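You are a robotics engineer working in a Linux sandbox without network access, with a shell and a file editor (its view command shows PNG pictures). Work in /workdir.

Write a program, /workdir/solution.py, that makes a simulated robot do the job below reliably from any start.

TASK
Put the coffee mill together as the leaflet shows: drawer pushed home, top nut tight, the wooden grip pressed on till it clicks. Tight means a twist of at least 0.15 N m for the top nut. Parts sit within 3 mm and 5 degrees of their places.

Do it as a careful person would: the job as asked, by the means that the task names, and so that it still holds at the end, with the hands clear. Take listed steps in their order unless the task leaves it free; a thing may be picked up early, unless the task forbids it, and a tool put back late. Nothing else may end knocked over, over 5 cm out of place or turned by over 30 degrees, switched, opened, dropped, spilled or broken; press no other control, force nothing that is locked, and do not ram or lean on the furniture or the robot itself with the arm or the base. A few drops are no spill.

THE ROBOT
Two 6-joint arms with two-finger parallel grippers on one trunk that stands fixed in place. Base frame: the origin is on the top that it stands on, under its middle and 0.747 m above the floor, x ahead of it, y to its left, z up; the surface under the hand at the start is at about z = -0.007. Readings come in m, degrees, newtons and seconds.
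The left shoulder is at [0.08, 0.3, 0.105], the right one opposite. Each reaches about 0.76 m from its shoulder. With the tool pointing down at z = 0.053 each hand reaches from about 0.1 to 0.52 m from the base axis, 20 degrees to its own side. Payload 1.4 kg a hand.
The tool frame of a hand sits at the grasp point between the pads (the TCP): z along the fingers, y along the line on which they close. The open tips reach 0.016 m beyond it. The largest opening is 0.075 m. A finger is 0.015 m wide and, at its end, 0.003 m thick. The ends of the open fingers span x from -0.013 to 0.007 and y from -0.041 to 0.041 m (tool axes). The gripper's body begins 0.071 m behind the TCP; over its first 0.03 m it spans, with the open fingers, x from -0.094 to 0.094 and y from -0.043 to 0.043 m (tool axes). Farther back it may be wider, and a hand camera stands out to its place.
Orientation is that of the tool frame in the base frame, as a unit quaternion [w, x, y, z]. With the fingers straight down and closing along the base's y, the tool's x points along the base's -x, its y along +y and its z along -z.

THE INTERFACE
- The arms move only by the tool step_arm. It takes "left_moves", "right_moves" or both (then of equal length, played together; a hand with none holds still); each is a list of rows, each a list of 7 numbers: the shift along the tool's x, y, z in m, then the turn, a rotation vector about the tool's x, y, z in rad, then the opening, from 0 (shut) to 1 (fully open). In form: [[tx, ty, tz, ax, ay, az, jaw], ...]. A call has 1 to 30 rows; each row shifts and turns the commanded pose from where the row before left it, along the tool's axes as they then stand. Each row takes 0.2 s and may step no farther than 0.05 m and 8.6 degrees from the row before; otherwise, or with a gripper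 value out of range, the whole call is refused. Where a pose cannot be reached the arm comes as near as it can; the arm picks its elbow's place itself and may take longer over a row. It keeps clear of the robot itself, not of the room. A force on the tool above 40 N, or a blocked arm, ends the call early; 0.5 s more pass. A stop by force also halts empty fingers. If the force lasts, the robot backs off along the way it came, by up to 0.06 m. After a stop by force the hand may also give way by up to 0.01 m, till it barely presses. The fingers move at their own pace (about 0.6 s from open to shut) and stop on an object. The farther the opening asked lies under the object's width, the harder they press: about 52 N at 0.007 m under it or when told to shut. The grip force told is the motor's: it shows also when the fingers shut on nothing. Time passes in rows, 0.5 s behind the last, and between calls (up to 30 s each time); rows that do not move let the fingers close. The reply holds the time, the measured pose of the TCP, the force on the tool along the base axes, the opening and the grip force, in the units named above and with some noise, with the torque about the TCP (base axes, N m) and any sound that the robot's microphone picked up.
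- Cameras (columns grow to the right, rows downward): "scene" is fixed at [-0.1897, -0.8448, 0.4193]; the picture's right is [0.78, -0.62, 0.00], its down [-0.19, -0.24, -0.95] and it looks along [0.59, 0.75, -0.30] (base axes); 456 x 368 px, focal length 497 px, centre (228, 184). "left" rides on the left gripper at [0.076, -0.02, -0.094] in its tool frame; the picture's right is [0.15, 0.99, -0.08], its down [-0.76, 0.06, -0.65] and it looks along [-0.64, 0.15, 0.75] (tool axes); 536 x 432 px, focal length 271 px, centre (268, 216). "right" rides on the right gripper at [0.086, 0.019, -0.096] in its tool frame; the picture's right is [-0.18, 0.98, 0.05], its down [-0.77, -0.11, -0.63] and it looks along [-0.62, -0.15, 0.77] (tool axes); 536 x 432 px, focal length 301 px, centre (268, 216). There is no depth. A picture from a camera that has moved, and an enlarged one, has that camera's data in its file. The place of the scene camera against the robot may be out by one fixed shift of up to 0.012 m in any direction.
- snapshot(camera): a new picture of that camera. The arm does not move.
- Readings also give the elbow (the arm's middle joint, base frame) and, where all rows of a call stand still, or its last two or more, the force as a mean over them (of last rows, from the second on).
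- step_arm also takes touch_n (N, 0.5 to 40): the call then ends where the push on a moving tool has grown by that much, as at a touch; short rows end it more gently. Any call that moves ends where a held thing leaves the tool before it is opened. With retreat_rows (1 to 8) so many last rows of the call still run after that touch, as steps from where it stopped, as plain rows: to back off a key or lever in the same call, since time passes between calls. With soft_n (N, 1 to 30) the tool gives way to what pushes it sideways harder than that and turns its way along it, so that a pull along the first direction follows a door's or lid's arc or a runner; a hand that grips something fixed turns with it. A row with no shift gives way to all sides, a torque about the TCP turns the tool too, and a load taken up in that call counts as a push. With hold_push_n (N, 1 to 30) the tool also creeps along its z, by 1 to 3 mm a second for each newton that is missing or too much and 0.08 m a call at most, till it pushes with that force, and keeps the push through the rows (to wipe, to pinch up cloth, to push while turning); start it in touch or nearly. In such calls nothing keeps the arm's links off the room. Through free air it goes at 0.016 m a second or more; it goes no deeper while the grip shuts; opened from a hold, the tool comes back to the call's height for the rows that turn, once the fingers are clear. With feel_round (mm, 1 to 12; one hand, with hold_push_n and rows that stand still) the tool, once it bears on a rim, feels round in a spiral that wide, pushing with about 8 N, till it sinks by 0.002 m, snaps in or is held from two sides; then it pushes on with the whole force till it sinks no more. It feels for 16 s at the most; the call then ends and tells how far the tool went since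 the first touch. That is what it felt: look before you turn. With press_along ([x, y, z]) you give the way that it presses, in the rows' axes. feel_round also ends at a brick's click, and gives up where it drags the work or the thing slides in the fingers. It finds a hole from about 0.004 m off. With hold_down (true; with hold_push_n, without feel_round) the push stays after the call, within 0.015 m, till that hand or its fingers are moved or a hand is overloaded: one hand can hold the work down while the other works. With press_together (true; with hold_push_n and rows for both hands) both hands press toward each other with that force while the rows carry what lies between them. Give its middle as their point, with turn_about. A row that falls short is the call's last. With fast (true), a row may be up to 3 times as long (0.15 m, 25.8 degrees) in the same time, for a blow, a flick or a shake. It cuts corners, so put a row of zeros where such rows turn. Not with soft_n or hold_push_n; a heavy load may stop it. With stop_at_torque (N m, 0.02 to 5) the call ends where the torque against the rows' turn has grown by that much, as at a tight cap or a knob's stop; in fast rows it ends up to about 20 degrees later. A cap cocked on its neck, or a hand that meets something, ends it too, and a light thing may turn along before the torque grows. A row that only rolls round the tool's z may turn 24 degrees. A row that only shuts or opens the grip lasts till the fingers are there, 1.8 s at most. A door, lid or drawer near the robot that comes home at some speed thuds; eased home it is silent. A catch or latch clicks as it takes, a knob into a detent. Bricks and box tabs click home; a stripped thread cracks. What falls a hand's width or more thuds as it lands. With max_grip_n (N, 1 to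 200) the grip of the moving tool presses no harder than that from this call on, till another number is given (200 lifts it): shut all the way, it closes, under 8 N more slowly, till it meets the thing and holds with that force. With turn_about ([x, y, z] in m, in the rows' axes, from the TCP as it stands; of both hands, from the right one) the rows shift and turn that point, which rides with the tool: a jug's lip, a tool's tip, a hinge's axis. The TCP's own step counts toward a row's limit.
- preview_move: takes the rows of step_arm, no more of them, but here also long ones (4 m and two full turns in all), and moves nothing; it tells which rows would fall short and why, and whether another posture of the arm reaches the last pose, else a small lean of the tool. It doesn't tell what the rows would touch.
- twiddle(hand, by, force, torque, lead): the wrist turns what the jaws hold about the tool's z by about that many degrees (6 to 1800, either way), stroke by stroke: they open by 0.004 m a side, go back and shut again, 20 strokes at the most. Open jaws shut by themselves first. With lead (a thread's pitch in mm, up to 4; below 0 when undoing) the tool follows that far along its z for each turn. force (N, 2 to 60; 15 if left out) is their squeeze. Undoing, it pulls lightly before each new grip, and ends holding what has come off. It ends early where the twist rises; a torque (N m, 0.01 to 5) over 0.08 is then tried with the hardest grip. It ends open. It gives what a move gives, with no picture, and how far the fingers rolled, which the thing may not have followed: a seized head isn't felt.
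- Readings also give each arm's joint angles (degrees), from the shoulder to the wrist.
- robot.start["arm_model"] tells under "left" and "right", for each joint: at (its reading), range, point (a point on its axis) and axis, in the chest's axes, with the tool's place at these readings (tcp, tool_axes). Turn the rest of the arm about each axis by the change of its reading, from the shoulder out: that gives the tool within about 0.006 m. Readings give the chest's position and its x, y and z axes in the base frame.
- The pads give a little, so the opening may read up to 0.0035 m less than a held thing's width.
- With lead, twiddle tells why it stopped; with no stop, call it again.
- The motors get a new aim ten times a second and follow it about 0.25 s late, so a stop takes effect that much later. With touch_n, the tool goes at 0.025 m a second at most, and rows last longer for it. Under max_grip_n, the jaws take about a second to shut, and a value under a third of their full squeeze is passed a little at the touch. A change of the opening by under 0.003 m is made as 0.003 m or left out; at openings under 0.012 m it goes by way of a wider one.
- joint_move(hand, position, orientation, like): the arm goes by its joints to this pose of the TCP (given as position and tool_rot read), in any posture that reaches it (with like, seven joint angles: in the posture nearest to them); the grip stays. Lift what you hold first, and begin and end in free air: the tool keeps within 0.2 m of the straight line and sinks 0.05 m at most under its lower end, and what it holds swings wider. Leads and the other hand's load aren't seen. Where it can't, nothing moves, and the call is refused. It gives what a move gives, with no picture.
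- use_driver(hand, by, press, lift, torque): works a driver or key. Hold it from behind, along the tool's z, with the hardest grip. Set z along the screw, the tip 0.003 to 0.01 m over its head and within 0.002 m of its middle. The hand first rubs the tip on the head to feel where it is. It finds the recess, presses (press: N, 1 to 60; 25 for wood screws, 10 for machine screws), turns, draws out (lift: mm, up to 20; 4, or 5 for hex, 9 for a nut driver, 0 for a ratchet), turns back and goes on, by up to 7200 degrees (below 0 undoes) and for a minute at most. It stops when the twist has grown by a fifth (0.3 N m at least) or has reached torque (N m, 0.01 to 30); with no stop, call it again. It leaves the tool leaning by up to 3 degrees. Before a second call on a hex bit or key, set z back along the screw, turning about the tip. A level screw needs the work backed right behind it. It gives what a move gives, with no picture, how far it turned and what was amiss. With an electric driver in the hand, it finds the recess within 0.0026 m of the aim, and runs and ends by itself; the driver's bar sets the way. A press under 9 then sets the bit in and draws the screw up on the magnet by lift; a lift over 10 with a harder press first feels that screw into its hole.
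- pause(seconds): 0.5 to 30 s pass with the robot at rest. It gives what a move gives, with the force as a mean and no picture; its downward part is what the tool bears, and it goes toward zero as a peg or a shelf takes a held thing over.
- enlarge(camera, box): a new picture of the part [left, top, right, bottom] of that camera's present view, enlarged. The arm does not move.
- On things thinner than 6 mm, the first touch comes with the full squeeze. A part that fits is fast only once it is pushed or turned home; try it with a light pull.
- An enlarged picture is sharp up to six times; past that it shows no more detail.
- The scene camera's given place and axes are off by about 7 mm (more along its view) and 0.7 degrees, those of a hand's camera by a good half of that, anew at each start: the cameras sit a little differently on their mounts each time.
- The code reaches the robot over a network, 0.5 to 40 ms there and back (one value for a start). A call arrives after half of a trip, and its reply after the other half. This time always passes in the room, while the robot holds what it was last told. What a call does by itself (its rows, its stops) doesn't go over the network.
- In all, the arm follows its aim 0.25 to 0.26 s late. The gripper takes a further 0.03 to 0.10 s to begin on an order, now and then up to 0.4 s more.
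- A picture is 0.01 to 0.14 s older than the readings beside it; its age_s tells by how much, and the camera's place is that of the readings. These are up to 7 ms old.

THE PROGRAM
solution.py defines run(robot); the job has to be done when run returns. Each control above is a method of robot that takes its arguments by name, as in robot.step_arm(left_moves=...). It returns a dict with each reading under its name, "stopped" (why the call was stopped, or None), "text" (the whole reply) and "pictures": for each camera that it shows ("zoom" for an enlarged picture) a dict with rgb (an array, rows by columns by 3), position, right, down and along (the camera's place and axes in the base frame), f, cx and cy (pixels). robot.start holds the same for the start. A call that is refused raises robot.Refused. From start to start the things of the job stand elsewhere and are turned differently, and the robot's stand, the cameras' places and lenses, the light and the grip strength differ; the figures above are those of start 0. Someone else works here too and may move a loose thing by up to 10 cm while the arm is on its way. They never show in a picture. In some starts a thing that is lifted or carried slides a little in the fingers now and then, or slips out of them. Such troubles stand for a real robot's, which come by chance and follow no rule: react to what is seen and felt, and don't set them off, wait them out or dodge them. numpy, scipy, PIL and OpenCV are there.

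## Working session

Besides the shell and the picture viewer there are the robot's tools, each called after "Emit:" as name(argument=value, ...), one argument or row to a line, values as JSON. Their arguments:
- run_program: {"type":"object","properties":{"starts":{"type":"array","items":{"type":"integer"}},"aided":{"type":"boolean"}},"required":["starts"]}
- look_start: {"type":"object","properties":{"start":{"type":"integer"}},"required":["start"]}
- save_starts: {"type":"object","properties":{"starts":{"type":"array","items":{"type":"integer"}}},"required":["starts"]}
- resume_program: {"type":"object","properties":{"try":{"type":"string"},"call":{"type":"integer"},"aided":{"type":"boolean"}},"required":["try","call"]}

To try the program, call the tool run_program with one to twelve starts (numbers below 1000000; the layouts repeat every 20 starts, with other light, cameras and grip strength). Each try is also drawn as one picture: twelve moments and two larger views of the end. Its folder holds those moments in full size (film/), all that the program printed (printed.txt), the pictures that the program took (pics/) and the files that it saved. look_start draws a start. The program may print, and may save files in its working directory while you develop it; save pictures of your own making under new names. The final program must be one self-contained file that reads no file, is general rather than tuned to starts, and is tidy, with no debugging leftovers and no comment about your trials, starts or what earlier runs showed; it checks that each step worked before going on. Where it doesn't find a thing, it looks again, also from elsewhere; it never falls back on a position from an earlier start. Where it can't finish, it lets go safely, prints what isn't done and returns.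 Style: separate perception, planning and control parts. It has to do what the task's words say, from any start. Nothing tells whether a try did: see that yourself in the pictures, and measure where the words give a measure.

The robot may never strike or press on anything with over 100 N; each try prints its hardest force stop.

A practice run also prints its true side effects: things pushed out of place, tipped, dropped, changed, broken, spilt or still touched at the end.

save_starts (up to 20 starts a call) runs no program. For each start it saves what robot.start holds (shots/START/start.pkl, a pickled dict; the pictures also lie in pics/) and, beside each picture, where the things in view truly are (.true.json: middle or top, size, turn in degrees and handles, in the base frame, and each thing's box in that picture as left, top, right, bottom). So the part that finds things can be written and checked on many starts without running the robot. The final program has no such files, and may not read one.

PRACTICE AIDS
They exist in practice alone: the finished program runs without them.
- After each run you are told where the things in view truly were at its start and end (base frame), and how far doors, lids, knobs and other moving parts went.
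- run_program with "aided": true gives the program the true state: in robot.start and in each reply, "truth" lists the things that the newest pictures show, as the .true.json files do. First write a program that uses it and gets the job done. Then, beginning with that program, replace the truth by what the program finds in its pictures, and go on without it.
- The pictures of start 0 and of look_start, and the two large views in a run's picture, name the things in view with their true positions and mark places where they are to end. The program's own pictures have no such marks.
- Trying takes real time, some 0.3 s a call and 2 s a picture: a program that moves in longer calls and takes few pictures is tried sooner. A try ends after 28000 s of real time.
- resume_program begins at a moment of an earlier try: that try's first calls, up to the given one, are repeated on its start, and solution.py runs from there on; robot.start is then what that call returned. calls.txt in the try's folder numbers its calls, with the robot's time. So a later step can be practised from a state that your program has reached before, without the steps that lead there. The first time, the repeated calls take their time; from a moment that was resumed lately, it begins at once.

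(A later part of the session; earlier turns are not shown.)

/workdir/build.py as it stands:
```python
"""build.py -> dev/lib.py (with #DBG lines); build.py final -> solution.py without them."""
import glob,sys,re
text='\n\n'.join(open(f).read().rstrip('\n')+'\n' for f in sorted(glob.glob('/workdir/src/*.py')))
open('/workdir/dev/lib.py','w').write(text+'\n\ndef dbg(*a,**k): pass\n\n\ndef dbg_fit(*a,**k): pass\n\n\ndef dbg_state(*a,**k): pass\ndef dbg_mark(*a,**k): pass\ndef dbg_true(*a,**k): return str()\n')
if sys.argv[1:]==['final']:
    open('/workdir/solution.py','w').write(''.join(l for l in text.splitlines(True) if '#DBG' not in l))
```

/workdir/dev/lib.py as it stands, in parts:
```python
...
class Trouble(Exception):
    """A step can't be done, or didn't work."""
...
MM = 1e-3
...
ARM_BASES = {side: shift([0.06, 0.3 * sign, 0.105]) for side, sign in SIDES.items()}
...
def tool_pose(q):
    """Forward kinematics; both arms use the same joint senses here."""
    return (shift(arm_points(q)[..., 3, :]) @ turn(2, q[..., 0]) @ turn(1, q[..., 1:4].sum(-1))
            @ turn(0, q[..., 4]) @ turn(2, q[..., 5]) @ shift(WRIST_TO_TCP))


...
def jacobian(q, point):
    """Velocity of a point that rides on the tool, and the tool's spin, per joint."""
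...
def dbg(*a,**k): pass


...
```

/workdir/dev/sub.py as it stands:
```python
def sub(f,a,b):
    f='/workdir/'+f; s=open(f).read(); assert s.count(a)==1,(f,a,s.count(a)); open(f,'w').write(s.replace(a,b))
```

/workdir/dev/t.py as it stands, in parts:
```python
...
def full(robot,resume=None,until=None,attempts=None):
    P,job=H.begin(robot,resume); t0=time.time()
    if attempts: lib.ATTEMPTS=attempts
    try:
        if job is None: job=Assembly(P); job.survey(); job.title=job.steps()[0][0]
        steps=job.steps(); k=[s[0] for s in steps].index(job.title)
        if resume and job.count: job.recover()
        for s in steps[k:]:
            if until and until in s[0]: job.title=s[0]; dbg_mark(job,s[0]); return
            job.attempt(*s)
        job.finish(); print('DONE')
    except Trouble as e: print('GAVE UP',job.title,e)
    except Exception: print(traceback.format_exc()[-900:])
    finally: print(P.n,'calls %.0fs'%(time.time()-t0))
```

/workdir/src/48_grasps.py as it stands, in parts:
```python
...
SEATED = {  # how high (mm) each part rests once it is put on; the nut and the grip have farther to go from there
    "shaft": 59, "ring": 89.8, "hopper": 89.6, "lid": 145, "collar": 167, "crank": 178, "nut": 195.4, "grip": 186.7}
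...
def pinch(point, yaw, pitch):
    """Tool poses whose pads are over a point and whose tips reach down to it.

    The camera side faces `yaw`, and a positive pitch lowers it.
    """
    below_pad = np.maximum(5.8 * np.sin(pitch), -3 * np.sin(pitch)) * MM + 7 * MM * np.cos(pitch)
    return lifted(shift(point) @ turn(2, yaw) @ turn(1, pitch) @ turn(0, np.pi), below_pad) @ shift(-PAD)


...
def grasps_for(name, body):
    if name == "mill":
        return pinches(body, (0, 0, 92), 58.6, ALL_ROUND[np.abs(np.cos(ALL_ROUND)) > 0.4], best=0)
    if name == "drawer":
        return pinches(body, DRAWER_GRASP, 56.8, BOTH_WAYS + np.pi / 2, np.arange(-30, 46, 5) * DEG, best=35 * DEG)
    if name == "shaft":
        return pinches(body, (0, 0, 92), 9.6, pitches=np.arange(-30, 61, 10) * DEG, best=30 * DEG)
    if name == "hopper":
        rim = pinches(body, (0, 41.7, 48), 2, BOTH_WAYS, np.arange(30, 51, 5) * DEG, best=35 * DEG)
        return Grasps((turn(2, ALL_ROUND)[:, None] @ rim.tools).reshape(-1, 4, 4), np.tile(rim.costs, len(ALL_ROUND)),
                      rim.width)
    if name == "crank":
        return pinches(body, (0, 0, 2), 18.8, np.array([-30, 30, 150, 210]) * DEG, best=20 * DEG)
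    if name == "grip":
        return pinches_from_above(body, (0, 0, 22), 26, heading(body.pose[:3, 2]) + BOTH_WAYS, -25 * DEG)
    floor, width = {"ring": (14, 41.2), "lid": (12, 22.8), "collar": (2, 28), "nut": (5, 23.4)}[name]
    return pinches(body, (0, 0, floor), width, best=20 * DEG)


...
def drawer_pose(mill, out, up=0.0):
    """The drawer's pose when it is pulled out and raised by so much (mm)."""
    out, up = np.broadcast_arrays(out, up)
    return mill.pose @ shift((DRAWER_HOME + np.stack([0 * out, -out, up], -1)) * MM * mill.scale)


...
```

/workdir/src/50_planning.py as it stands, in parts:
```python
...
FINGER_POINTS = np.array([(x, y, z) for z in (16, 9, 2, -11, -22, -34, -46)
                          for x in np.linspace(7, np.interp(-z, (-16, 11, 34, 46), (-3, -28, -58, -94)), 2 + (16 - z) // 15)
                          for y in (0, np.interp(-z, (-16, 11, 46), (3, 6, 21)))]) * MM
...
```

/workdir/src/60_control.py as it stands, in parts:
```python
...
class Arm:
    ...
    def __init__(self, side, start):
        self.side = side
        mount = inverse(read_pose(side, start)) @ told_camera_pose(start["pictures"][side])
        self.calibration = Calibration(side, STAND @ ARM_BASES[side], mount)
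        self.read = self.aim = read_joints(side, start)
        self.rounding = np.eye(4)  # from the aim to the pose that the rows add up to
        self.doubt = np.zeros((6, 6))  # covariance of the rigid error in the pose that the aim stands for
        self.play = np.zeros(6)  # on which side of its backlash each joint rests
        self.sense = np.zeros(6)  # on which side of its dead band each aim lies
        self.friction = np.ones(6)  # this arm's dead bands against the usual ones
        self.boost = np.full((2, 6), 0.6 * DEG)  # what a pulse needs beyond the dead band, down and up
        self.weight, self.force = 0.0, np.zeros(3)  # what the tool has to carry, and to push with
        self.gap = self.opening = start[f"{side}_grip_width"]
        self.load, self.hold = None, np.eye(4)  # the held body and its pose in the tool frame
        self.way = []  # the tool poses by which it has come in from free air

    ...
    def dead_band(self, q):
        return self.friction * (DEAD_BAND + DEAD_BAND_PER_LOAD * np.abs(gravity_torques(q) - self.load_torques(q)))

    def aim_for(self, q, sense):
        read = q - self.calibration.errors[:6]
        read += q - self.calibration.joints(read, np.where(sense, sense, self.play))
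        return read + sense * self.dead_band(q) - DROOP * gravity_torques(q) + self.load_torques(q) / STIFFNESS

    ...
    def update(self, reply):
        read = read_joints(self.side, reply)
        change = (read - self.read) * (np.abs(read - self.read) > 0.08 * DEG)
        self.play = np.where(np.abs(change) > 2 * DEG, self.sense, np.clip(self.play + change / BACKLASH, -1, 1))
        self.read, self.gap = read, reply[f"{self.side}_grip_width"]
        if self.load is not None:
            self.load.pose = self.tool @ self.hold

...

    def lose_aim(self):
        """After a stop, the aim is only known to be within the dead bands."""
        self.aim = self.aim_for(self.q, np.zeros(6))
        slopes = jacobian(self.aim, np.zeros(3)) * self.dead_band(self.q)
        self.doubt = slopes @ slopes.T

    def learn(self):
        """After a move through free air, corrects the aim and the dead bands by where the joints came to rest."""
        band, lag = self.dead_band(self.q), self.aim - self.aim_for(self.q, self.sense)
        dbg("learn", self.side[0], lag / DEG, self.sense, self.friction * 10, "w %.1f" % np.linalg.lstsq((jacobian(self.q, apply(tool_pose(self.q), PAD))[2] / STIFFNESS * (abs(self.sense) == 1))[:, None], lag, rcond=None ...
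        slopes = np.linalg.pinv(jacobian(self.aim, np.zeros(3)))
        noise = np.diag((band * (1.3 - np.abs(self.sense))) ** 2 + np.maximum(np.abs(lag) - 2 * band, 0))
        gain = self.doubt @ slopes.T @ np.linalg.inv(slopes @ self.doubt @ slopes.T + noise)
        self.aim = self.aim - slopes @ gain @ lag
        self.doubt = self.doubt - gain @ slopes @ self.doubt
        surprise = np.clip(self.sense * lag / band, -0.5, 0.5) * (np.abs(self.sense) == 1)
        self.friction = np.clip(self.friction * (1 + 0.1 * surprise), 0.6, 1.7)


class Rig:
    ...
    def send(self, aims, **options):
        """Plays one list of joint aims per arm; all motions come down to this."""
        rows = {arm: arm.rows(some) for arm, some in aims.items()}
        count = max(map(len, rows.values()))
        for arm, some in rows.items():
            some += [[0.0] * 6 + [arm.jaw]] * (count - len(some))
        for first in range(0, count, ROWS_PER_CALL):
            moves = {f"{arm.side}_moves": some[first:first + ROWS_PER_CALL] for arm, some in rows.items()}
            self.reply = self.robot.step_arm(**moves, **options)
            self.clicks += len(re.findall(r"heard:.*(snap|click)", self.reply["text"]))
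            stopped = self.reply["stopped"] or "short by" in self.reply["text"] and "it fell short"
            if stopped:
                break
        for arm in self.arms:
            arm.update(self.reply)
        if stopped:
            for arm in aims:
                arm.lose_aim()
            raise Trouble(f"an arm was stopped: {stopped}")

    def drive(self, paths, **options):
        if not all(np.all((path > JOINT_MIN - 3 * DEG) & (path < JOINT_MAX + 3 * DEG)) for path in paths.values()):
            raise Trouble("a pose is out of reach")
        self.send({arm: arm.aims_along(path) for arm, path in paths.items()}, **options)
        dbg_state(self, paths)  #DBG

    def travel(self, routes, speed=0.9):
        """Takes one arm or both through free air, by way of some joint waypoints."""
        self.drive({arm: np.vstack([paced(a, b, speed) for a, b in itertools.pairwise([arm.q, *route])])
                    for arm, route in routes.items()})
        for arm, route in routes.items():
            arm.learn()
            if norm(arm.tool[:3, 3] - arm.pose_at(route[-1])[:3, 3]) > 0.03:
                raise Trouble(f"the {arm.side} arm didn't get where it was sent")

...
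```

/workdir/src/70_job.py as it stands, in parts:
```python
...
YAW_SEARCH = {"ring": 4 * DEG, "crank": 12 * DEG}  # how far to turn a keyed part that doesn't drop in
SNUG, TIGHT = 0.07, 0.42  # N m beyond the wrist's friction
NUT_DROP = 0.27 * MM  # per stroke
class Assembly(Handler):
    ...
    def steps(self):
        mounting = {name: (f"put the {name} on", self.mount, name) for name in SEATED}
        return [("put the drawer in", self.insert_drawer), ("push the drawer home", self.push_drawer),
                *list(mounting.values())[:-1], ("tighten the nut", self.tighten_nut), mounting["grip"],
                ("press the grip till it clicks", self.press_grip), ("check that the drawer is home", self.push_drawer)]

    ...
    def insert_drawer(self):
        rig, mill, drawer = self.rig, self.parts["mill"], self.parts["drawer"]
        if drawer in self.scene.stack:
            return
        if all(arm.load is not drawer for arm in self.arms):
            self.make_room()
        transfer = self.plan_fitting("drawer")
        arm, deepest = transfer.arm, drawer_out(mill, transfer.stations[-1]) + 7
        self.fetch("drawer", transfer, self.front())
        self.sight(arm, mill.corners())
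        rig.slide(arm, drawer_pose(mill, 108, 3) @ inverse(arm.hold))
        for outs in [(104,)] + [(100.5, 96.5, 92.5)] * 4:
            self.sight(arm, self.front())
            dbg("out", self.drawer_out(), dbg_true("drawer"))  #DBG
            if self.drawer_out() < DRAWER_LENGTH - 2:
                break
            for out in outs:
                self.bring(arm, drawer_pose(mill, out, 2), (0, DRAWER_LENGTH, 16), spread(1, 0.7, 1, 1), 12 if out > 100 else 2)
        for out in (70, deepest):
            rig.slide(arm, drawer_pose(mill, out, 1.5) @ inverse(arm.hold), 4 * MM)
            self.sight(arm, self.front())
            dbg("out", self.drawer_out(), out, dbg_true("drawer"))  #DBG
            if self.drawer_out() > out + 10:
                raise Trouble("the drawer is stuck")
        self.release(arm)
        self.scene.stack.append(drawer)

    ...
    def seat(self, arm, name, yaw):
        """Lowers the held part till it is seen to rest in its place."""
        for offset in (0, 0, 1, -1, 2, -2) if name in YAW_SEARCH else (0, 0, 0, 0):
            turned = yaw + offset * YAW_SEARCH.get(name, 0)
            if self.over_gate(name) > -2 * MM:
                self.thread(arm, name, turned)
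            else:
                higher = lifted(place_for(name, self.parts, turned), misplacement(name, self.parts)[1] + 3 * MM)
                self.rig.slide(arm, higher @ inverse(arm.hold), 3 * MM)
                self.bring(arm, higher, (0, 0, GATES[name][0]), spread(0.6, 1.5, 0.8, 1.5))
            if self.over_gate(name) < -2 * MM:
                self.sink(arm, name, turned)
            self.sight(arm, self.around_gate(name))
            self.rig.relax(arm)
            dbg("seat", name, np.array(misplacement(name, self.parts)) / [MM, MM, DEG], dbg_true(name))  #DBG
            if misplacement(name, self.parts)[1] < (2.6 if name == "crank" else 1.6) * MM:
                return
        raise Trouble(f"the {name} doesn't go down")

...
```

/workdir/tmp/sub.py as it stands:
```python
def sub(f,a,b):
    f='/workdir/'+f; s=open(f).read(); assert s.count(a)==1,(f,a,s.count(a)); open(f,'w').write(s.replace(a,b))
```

```bash
cd /workdir && ./py - <<'E'
from sub import sub
f='src/60_control.py'
sub(f,'''        self.doubt = np.zeros((6, 6))  # covariance of the rigid error in the pose that the aim stands for
''','''        self.anchored = False  # whether the aim is exactly known
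''')
sub(f,'''    def lose_aim(self):
        """After a stop, the aim is only known to be within the dead bands."""
        self.aim = self.aim_for(self.q, np.zeros(6))
        slopes = jacobian(self.aim, np.zeros(3)) * self.dead_band(self.q)
        self.doubt = slopes @ slopes.T

    def learn(self):
        """After a move through free air, corrects the aim and the dead bands by where the joints came to rest."""''','''    def learn(self):
        """After a move through free air, corrects the dead bands by where the joints came to rest."""''')
sub(f,'''        slopes = np.linalg.pinv(jacobian(self.aim, np.zeros(3)))
        noise = np.diag((band * (1.3 - np.abs(self.sense))) ** 2 + np.maximum(np.abs(lag) - 2 * band, 0))
        gain = self.doubt @ slopes.T @ np.linalg.inv(slopes @ self.doubt @ slopes.T + noise)
        self.aim = self.aim - slopes @ gain @ lag
        self.doubt = self.doubt - gain @ slopes @ self.doubt
''','')
sub(f,'''            for arm in aims:
                arm.lose_aim()
            raise Trouble(f"an arm was stopped: {stopped}")
''','''            for arm in self.arms:
                arm.aim, arm.anchored = arm.read, False
            raise Trouble(f"an arm was {stopped}")

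    def anchor(self, arm):
        """Sends an arm in free air to where it is, so that its aim is known: at the start, and after a stop."""
        pose = ARM_BASES[arm.side] @ tool_pose(arm.read)
        quaternion = np.roll(Rotation.from_matrix(pose[:3, :3]).as_quat(), 1)
        with contextlib.suppress(self.robot.Refused):
            self.reply = self.robot.joint_move(hand=arm.side, position=pose[:3, 3].tolist(), orientation=quaternion.tolist(),
                                               like=list(self.reply[f"{arm.side}_joint angles"]))
            arm.aim, arm.rounding, arm.anchored = arm.read, np.eye(4), True
            arm.update(self.reply)
        dbg("anchor", arm.side, arm.anchored)  #DBG
''')
sub(f,'"it fell short"','"stopped short"')
sub(f,'''            arm.learn()
            if norm''','''            arm.learn() if arm.anchored else self.anchor(arm)
            if norm''')
sub('src/48_grasps.py','np.maximum(5.8 * np.sin(pitch), -3 * np.sin(pitch))','np.maximum(6.5 * np.sin(pitch), -10 * np.sin(pitch))')
sub('src/48_grasps.py','"ring": (14, 41.2)','"ring": (13, 41.2)')
sub('src/50_planning.py','(-3, -28, -58, -94)','(-10, -28, -58, -94)')
f='src/70_job.py'
sub(f,'drawer_pose(mill, out, 2), (0,','drawer_pose(mill, out, 3.2), (0,')
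sub(f,'''< (2.6 if name == "crank" else 1.6) * MM:''','''< LET_GO[name] * MM:''')
sub(f,'''SNUG, TIGHT''','''LET_GO = {name: 2.6 for name in SEATED} | {"ring": 5, "nut": 2}  # from how high (mm) a part drops home by itself
SNUG, TIGHT''')
E
python3 build.py; cat > st <<'E'
#!/bin/bash
# st "ARGS": dev stub
cat > /workdir/solution.py <<EOF
import sys; sys.path.insert(0,'/workdir/dev')
from t import *
def run(robot): full(robot,$1)
EOF
E
chmod +x st; ./py - <<'E'
from sub import sub
sub('dev/t.py',"        steps=job.steps();","        for a in job.arms: a.anchored=getattr(a,'anchored',False)\n        steps=job.steps();")
E
./st "resume=('034_start1',251),attempts=2"
```

```text
(no output)
```

Emit:
resume_program(
  try="034_start1",
  call=251,
  aided=true,
)

```text
start 1: the program ran to its end; ended at 416 s after 33 calls; force stops 0; side effects: none; picture: runs/036_start1/film.png
truly, at the start (base frame, m): mill body middle [0.352, -0.072, 0.045], turned -78.0 degrees; mill drawer middle [0.251, 0.114, 0.011], turned -87.0 degrees; burr shaft middle [0.389, -0.215, 0.069], turned 3.0 degrees; ring burr middle [0.106, -0.149, 0.004], turned -110.0 degrees; copper hopper middle [0.337, 0.21, 0.024], turned -70.0 degrees; hopper lid middle [0.413, 0.081, 0.005], turned 14.0 degrees; thrust collar middle [0.005, -0.119, -0.001], turned -20.0 degrees; crank middle [0.236, -0.159, 0.007], turned -72.0 degrees; top nut middle [0.186, -0.22, 0.003], turned 55.0 degrees; crank grip middle [0.185, 0.004, 0.006], turned 96.0 degrees; tube cap middle [0.388, 0.284, 0.002], turned -71.0 degrees; tube cap middle [0.33, 0.313, 0.002], turned -128.0 degrees; tube cap middle [0.467, 0.314, 0.002], turned -84.0 degrees; burr holder middle [0.389, -0.215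, 0.006], turned -116.0 degrees; tube cap middle [0.391, 0.402, 0.002], turned -96.0 degrees; tube cap middle [0.323, 0.422, 0.002], turned -99.0 degrees
truly, at the end (base frame, m): mill body middle [0.273, -0.018, 0.045], turned -120.0 degrees; burr shaft middle [0.272, -0.017, 0.122], turned 116.0 degrees; ring burr middle [0.075, -0.167, 0.004], turned -28.0 degrees; copper hopper middle [0.337, 0.21, 0.024], turned -70.0 degrees; hopper lid middle [0.413, 0.081, 0.005], turned 14.0 degrees; thrust collar middle [0.005, -0.119, -0.001], turned -20.0 degrees; crank middle [0.236, -0.159, 0.007], turned -72.0 degrees; top nut middle [0.186, -0.22, 0.003], turned 55.0 degrees; crank grip middle [0.285, -0.282, 0.006], turned 130.0 degrees; burr holder middle [0.39, -0.215, 0.006], turned -116.0 degrees; leaflet middle [0.56, -0.083, 0.123], turned -96.0 degrees
To put the ring on: neither arm can get at it.
To put the ring on: the ring isn't where it was.
GAVE UP put the ring on it didn't work in 2 attempts
284 calls 161s
```

```bash
cd /workdir && W=170 ./lg 036_1 0 'candidate|trim|viewp' | head -50; grep MARK runs/036_start1/log.txt
```

```text
251 MARK put the ring on
252 l at [103.4 93.7 118.4] miss [.7 -.5 -.4] dq [-.1 -.1 .1 -.3 -.3 -.6] +++-++ F [-.9 -.3 3.1] gap .0
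253 anchor left True
253 take ring right 9.14 [73.3 -28.7 148.7 46.6 13.2 45.6 69.9 -19.8 137. 46.6 -12.6 -33.1 70.1 -17.5 142.7 38.6 -12.5 -32.9]
254 r at [282.8 -17.5 226.1] miss [.7 1.6 1.7] dq [.1 -.1 -.1 -.4 0 0] -+-+0- F [-3.8 -3.6 -5.] gap 22.5
255 r at [115.6 -149.8 60] miss [0 -.4 -.1] dq [.1 .3 -.2 .1 0 -.4] +-+-++ F [2.5 2.6 .8] gap 58.5
256 anchor right True
258 fit f0258_1_ring ring .73 | [-.5 0 -.4 0 0 -.8] [.7 -1.2 .1 -.1 .1 .1]
260 r at [115.3 -151. 32.5] miss [.2 -1.6 -.2] dq [-.1 0 0 .3 .1 0] +++-+0 F [.7 -.2 3.1] gap 58.5
262 fit f0262_2_ring ring .75 | [0 .4 -.2 0 0 -.1] [.1 .5 .8 0 -.1 0]
264 r at [115.9 -147.9 29.5] miss [-.1 -.1 0] dq [0 0 0 0 0 0] 000000 F [-1.8 -.5 -.6] gap 39.0
264 gap 39.00 40.81
265 r at [116.3 -146. 59.7] miss [.3 1.9 -.5] dq [.1 .2 0 -.5 0 .1] ---+0- F [-1.3 1.2 -4.1] gap 39.0
267 fit f0267_3_ring ring .59 | [.4 .4 .1 .1 -.3 -.2] [.6 -.6 .1 0 -.1 .1]
268 r at [118.5 -103.6 58.8] miss [-2.2 -1.4 -1.3] dq [.3 -.2 .4 0 -.1 .5] -+++-- F [-1.1 .2 .8] gap 39.0
270 fit f0270_4_ring ring .61 | [-.1 .6 -.4 .1 .1 -.1] [.3 -.7 0 0 0 0]
271 r at [121.6 -104.1 38.1] miss [.8 -1.4 -1.4] dq [0 .3 0 .1 .3 -.3] 0++-+- F [-1.8 1.2 2.5] gap 39.0
272 r at [120.3 -103.7 29.6] miss [-.4 -1. 2.1] dq [0 -.3 -.3 .8 0 .5] 0++--+ F [1.7 -2.4 4.8] gap 39.0
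273 r at [120.7 -103.6 29.8] miss [.4 .1 .3] dq [-.1 0 0 0 0 0] 000000 F [-.2 -.7 -.6] gap 39.0
274 r at [120.7 -103.7 29.8] miss [0 0 0] dq [0 0 0 0 0 0] 000000 F [-.3 -1.6 -.3] gap 53.1
275 r at [121.4 -101.5 59.2] miss [.7 2.1 -.9] dq [0 .1 .2 -.8 0 0] ---+0- F [-1.5 .7 -4.] gap 53.1
277 fit f0277_5_ring ring .71 | [.2 -.9 -.6 0 0 -.2] [.5 -1.2 0 -.1 .1 0]
277 TROUBLE neither arm can get at it
277 MARK put the ring on
278 l at [102.9 93. 119.3] miss [-.1 0 0] dq [0 0 0 0 0 0] 000000 F [-.6 1. -1.4] gap .0
279 r at [120.4 -104. 58.7] miss [0 0 -.2] dq [.1 0 0 0 .1 0] 000000 F [-.6 1.5 .5] gap 53.1
281 r at [281.2 -201.4 90.8] miss [-.2 -.7 -1.] dq [.1 .1 -.1 .1 .5 .4] -+-+0+ F [-4.3 2.9 -.9] gap .0
281 take ring left 8.98 [-83.5 31.9 86.1 59.7 -19.2 -82.4 -80.4 22.1 94.5 43.9 3.8 8.8 -80.5 23.9 99.1 37.6 3.8 8.8]
282 MOVED ring burr [.109, -.102, .004] [.075, -.167, .004] -31.00 -28.00
282 l at [117.4 -102. 59.6] miss [.4 -.2 0] dq [.1 -.2 .3 -.3 .2 .1] -+-+-- F [1. 6.4 -1.1] gap 59.4
284 fit f0284_6_ring ring .01 | [-.9 -1.2 0 0 0 -.3] [.1 0 -.1 0 0 0]
284 TROUBLE the ring isn't where it was
251 308s MARK put the ring on
277 368s MARK put the ring on
```

```bash
cd /workdir && ./py - <<'E'
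from sub import sub
sub('src/48_grasps.py','"ring": (13, 41.2)','"ring": (14, 41.2)')
E
python3 build.py; ./st "resume=('034_start1',251),attempts=3"
```

```text
(no output)
```

Emit:
resume_program(
  try="034_start1",
  call=251,
  aided=true,
)

```text
start 1: the program ran to its end; ended at 1211 s after 616 calls; force stops 0; side effects: none; picture: runs/037_start1/film.png
truly, at the start (base frame, m): mill body middle [0.352, -0.072, 0.045], turned -78.0 degrees; mill drawer middle [0.251, 0.114, 0.011], turned -87.0 degrees; burr shaft middle [0.389, -0.215, 0.069], turned 3.0 degrees; ring burr middle [0.106, -0.149, 0.004], turned -110.0 degrees; copper hopper middle [0.337, 0.21, 0.024], turned -70.0 degrees; hopper lid middle [0.413, 0.081, 0.005], turned 14.0 degrees; thrust collar middle [0.005, -0.119, -0.001], turned -20.0 degrees; crank middle [0.236, -0.159, 0.007], turned -72.0 degrees; top nut middle [0.186, -0.22, 0.003], turned 55.0 degrees; crank grip middle [0.185, 0.004, 0.006], turned 96.0 degrees; tube cap middle [0.388, 0.284, 0.002], turned -71.0 degrees; tube cap middle [0.33, 0.313, 0.002], turned -128.0 degrees; tube cap middle [0.467, 0.314, 0.002], turned -84.0 degrees; burr holder middle [0.389, -0.215, 0.006], turned -116.0 degrees; tube cap middle [0.391, 0.402, 0.002], turned -96.0 degrees; tube cap middle [0.323, 0.422, 0.002], turned -99.0 degrees
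truly, at the end (base frame, m): mill body middle [0.273, -0.018, 0.045], turned -120.0 degrees; mill drawer middle [0.262, -0.011, 0.022], turned -120.0 degrees; burr shaft middle [0.272, -0.017, 0.122], turned -38.0 degrees; copper hopper middle [0.272, -0.017, 0.113], turned -149.0 degrees; hopper lid middle [0.272, -0.017, 0.149], turned -20.0 degrees; thrust collar middle [0.271, -0.017, 0.165], turned -41.0 degrees; crank middle [0.262, 0.022, 0.184], turned 103.0 degrees; top nut middle [0.272, -0.017, 0.191], turned -14.0 degrees; crank grip middle [0.253, 0.062, 0.196], turned -103.0 degrees; tube cap middle [0.227, 0.343, 0.002], turned -107.0 degrees; tube cap middle [0.33, 0.313, 0.002], turned -128.0 degrees; tube cap middle [0.323, 0.422, 0.002], turned -99.0 degrees; tube cap middle [0.205, 0.427, 0.002], turned -52.0 degrees; tube cap middle [0.388, 0.284, 0.002], turned -71.0 degrees; tube cap middle [0.391, 0.402, 0.002], turned -96.0 degrees; burr holder middle [0.39, -0.215, 0.006], turned -116.0 degrees
To put the grip on: the grip doesn't sit right.
DONE
867 calls 1375s
```

```bash
cd /workdir && W=150 ./ev 037_1 0 9999 | sed 's/TRUE [a-z]* c=/T/'; cat runs/037_start1/printed.txt | tail -5; ls runs/037_start1 | grep -v "^f0\|^ck"
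```

```text
251 MARK put the ring on
255 take ring right 2.08
281 gate [-.1 -.3 -6.] T[-.9 .4 106.] yaw 178 tilt 3 z [94. 118.]
285 seat ring [.2 .2 1.1] T[.5 .1 100] yaw 178 tilt 1 z [89. 110]
289 placed ring [.4 -.3 2.3] T[.5 .1 99.] yaw 178 tilt 0 z [89. 110]
289 MARK put the hopper on
297 take hopper left .00
325 gate [.2 .5 -5.3] T[-.4 -.4 185.] yaw -25 tilt 2 z [153. 217.]
332 seat hopper [.3 .1 .2] T[-.9 .4 119.] yaw -26 tilt 0 z [89. 150]
336 placed hopper [.7 -.1 .4] T[0 .9 119.] yaw -26 tilt 0 z [89. 149.]
336 MARK put the lid on
339 take lid left .38
364 gate [.9 -.4 -4.1] T[.9 1.4 203.] yaw 104 tilt 2 z [190 216.]
370 seat lid [.7 .4 .6] T[0 .9 155.] yaw 104 tilt 0 z [144. 166.]
374 placed lid [.5 .2 .2] T[0 .9 155.] yaw 104 tilt 0 z [144. 166.]
374 MARK put the collar on
379 take collar right 1.86
404 gate [.7 1.1 -4.2] T[-.9 .4 198.] yaw 84 tilt 2 z [193. 204.]
409 seat collar [.9 .6 1.3] T[-.4 -.4 171.] yaw 84 tilt 1 z [166. 177.]
413 placed collar [.8 .2 .4] T[-.4 -.4 171.] yaw 84 tilt 0 z [166. 176.]
413 MARK put the crank on
418 flats 57.10 T[-.4 -.4 128.] yaw -124 tilt 0 z [58. 198.]
421 take crank right .33
452 gate [.6 1.1 -5.1] T[37. -3.1 208.] yaw -2 tilt 4 z [191. 225.]
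457 seat crank [.5 .8 .9] T[37.8 -2.6 190] yaw -3 tilt 2 z [176. 205.]
461 placed crank [.6 1. 5.8] T[40.1 -2.5 188.] yaw -3 tilt 5 z [169. 206.]
461 MARK put the nut on
464 take nut right .33
494 gate [1.2 .4 -1.5] T[-2.2 .8 205.] yaw -94 tilt 1 z [196. 214.]
497 seat nut [1.1 2.6 3.7] T[-2.2 .8 205.] yaw -94 tilt 1 z [196. 214.]
514 gate [-.7 .6 -4.2] T[.1 -1.3 203.] yaw -95 tilt 1 z [194. 212.]
518 seat nut [2. .2 1.3] T[.6 -2.2 203.] yaw -96 tilt 1 z [193. 212.]
522 placed nut [1.7 .2 .1] T[1. -.8 203.] yaw -96 tilt 1 z [194. 212.]
522 MARK tighten the nut
537 stroke 1 .06 [2. .8 1.4] T[.1 -1.3 203.] yaw 162 tilt 1 z [194. 212.]
547 stroke 2 .07 [2. .6 1.4] T[-.7 -1.8 203.] yaw 60 tilt 1 z [193. 212.]
553 stroke 3 .07 [2. .3 1.4] T[-.7 -1.8 202.] yaw -41 tilt 1 z [193. 212.]
564 stroke 4 .04 [2.6 -1. 1.9] T[-.7 -1.8 202.] yaw -141 tilt 1 z [193. 211.]
575 stroke 5 .06 [2.6 -1.2 1.9] T[-1.7 -.1 202.] yaw 122 tilt 1 z [193. 211.]
581 stroke 6 .10 [2.6 -1.5 1.9] T[-2.1 -1.4 202.] yaw 21 tilt 1 z [192. 211.]
587 stroke 7 .07 [2.6 -1.8 1.9] T[-2.6 -.6 201.] yaw -78 tilt 1 z [192. 211.]
596 stroke 8 .06 [1.4 -1.6 .8] T[-2.6 -.6 201.] yaw -178 tilt 1 z [192. 210]
603 stroke 9 .08 [1.4 -1.9 .8] T[-2.6 -.6 201.] yaw 82 tilt 1 z [191. 210]
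609 stroke 10 .07 [1.4 -2.1 .8] T[-2.6 -.6 201.] yaw -18 tilt 1 z [191. 210]
617 stroke 11 .07 [1.4 -2.4 .8] T[-2.6 -.6 200] yaw -118 tilt 1 z [191. 210]
626 stroke 12 .09 [1.5 -2.7 .3] T[-2.6 -.6 200] yaw 141 tilt 1 z [191. 209.]
634 stroke 13 .07 [1.5 -3. .3] T[-2.6 -.6 200] yaw 42 tilt 1 z [190 209.]
641 stroke 14 .06 [1.5 -3.2 .3] T[-2.6 -.6 199.] yaw -58 tilt 1 z [190 209.]
647 stroke 15 .10 [1.5 -3.5 .3] T[-2.6 -.6 199.] yaw -160 tilt 1 z [190 208.]
656 stroke 16 .10 [1.8 -3.8 .3] T[-1.7 -.1 199.] yaw 102 tilt 1 z [190 208.]
663 stroke 17 .04 [1.8 -4.1 .3] T[-1.7 -.1 199.] yaw 3 tilt 1 z [189. 208.]
670 stroke 18 .06 [1.8 -4.4 .3] T[-2.6 -.6 198.] yaw -98 tilt 1 z [189. 208.]
676 stroke 19 .07 [1.8 -4.7 .3] T[-1.7 -.1 198.] yaw 167 tilt 1 z [189. 207.]
685 stroke 20 .11 [2.2 -5. .3] T[-2.6 -.6 198.] yaw 68 tilt 1 z [189. 207.]
692 stroke 21 .06 [2.2 -5.3 .3] T[-.7 -1.8 198.] yaw -36 tilt 1 z [188. 207.]
699 stroke 22 .05 [2.2 -5.5 .3] T[-.7 -1.8 197.] yaw -135 tilt 1 z [188. 207.]
707 stroke 23 .09 [2.2 -5.8 .3] T[-.7 -1.8 197.] yaw 125 tilt 1 z [188. 206.]
716 stroke 24 .07 [2.7 -5.9 .6] T[-2.1 -1.4 197.] yaw 22 tilt 1 z [188. 206.]
723 stroke 25 .09 [2.7 -6.2 .6] T[-.7 -1.8 197.] yaw -47 tilt 1 z [187. 206.]
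730 stroke 26 .19 [2.7 -6.5 .6] T[-.7 -1.8 197.] yaw -146 tilt 1 z [187. 206.]
734 hard 1 .12 .09 [-.9 -2.6 -2.2]
735 hard 2 .17 .05 [3.6 -1.6 -2.]
736 hard 3 .17 .09 [3.1 -.3 -1.4]
737 hard 4 .20 -.10 [5.3 -.3 -.9]
738 hard 5 .22 .05 [3.6 -1.3 -1.1]
739 hard 6 .22 -.07 [4.4 .3 -1.]
740 hard 7 .25 .03 [1.2 .9 -1.5]
741 hard 8 .25 .01 [3.2 .7 -1.2]
742 hard 9 .31 -.07 [4.6 -.6 .4]
743 hard 10 .24 .03 [3.1 2.1 -1.2]
744 hard 11 .29 -.05 [3.1 1.8 .5]
745 hard 12 .35 -.03 [4.8 1. 1.1]
746 hard 13 .39 .01 [4.6 1.2 2.3]
752 hard 1 .25 -.08 [.3 1. .9]
753 hard 2 .50 -.11 [4.2 1.1 .7]
761 MARK put the grip on
764 take grip right .00
789 gate [.5 .5 -3.3] T[-55.9 -60.2 218.] yaw 30 tilt 2 z [200 236.]
794 seat grip [3.6 -.2 1.] T[-58.3 -58.1 203.] yaw 30 tilt 1 z [185. 220]
798 placed grip [3.3 -.3 .7] T[-58.3 -58.1 202.] yaw 31 tilt 1 z [185. 220]
798 TROUBLE the grip doesn't sit right
798 MARK put the grip on
804 take grip left 2.00
834 gate [.6 0 -2.3] T[-55.7 -56.6 219.] yaw 18 tilt 3 z [200 237.]
839 seat grip [1.3 .5 1.1] T[-58.4 -55.9 203.] yaw 18 tilt 1 z [185. 220]
843 placed grip [1. .6 1.] T[-59.3 -56.4 203.] yaw 17 tilt 0 z [185. 220]
843 MARK press the grip till it clicks
853 squeeze 10 51.49 0
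854 TEXT heard: snap
854 squeeze 25 43.31 1
858 MARK check that the drawer is home
861 out -1.87 T[-.6 -12.1 28.] yaw 0 tilt 0 z [11. 46.]
To put the grip on: the grip doesn't sit right.
DONE
867 calls 1375s
calls.txt
film
film.png
log.txt
pics
printed.txt
solution.py
```

View /workdir/runs/037_start1/film.png

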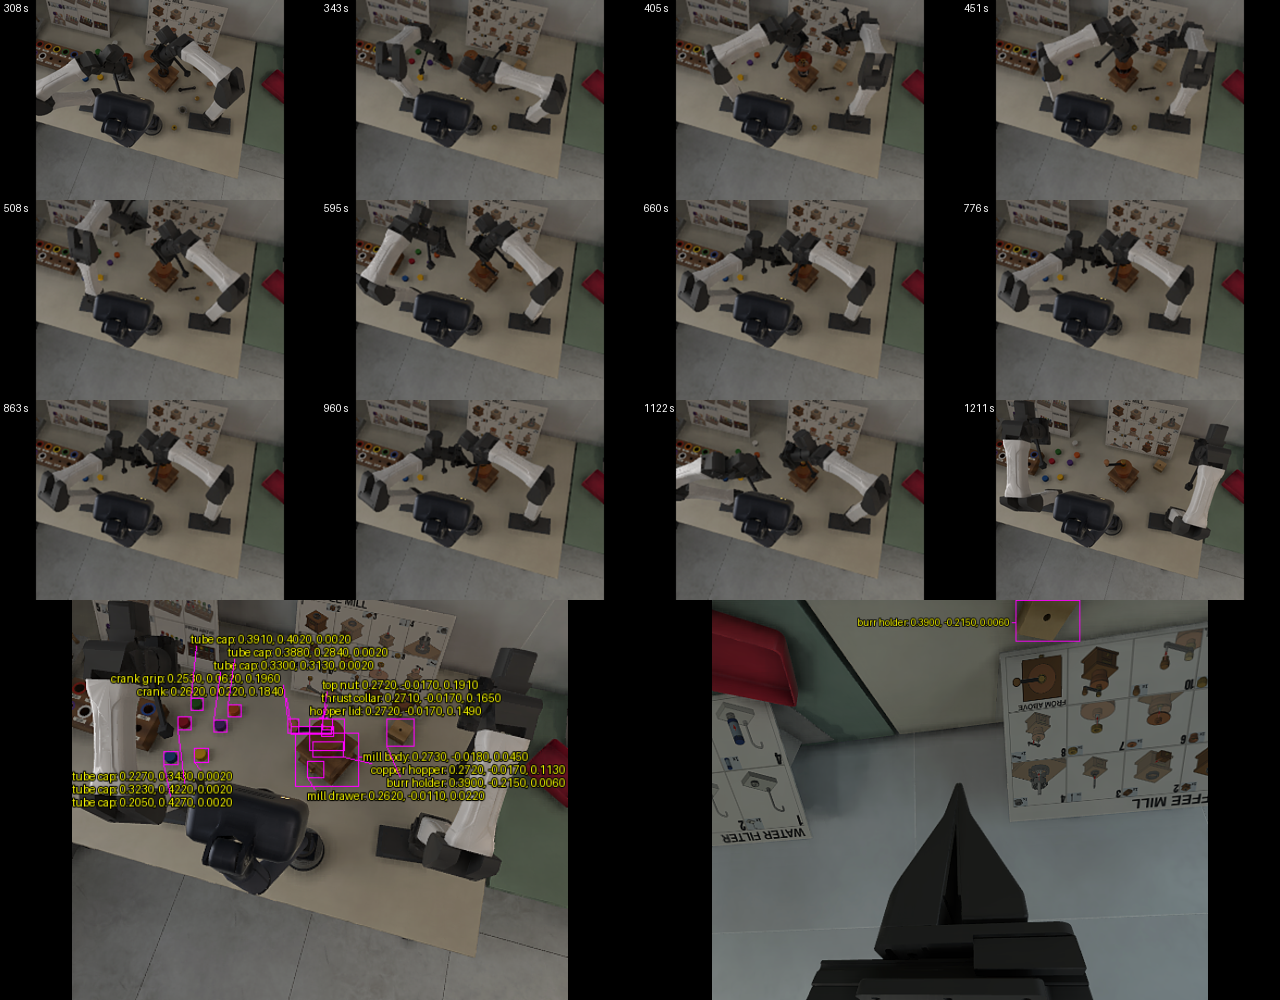

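```bash
cd /workdir && head -5 runs/037_start1/calls.txt | cut -c1-200; python3 - <<'E'
import os,glob,re
fs=sorted(glob.glob('/workdir/runs/037_start1/ck_*.pkl'))
marks=[l.split() for l in open('/workdir/runs/037_start1/log.txt') if ' MARK ' in l]
calls=open('/workdir/runs/037_start1/calls.txt').read().split('\n')
for a,b,m,n in zip(fs,fs[1:],marks,marks[1:]):
    i,j=int(m[0]),int(n[0])
    pics=sum(('enlarge' in c or 'snapshot' in c) for c in calls if c.strip() and c.split()[0].strip('.:').isdigit() and i<int(c.split()[0].strip('.:'))<=j)
    print(' '.join(m[3:]),'calls',j-i,'pics',pics,'sim',int(n[1][:-1])-int(m[1][:-1]),'real %.0f'%(os.path.getmtime(b)-os.path.getmtime(a)))
E
du -sh runs; df -h /workdir | tail -1; ls -la runs/037_start1/ck_0251.pkl; ps aux --sort=-%cpu | head -5 | cut -c1-200
```

```text
1 0.3 s snapshot
2 0.3 s snapshot
3 1.5 s step_arm
4 3.3 s step_arm
5 3.3 s snapshot
put the ring on calls 38 pics 13 sim 50 real 50
put the hopper on calls 47 pics 16 sim 62 real 58
put the lid on calls 38 pics 16 sim 40 real 45
put the collar on calls 39 pics 13 sim 60 real 55
put the crank on calls 48 pics 18 sim 51 real 60
put the nut on calls 61 pics 19 sim 65 real 98
tighten the nut calls 239 pics 17 sim 437 real 867
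put the grip on calls 37 pics 13 sim 49 real 54
put the grip on calls 45 pics 16 sim 40 real 51
press the grip till it clicks calls 15 pics 4 sim 26 real 21
3.9G	runs
/dev/vda        252G  6.9G   75G   9% /
-rw-r--r-- 1 agent agent 34635373 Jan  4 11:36 runs/037_start1/ck_0251.pkl
USER       PID %CPU %MEM    VSZ   RSS TTY      STAT START   TIME COMMAND
root         1  0.5  0.3  66396 13996 ?        S<Ll 07:39   1:26 /process_api --firecracker-init --addr 0.0.0.0:2024 --max-ws-buffer-size 32768 --block-local-connections --log-vsock-port 5002 --contro
root      1536  0.3  0.0      0     0 ?        I    08:10   0:45 [kdamond.0]
root      6559  0.0  0.0      0     0 ?        I    11:24   0:01 [kworker/0:0-mm_percpu_wq]
```

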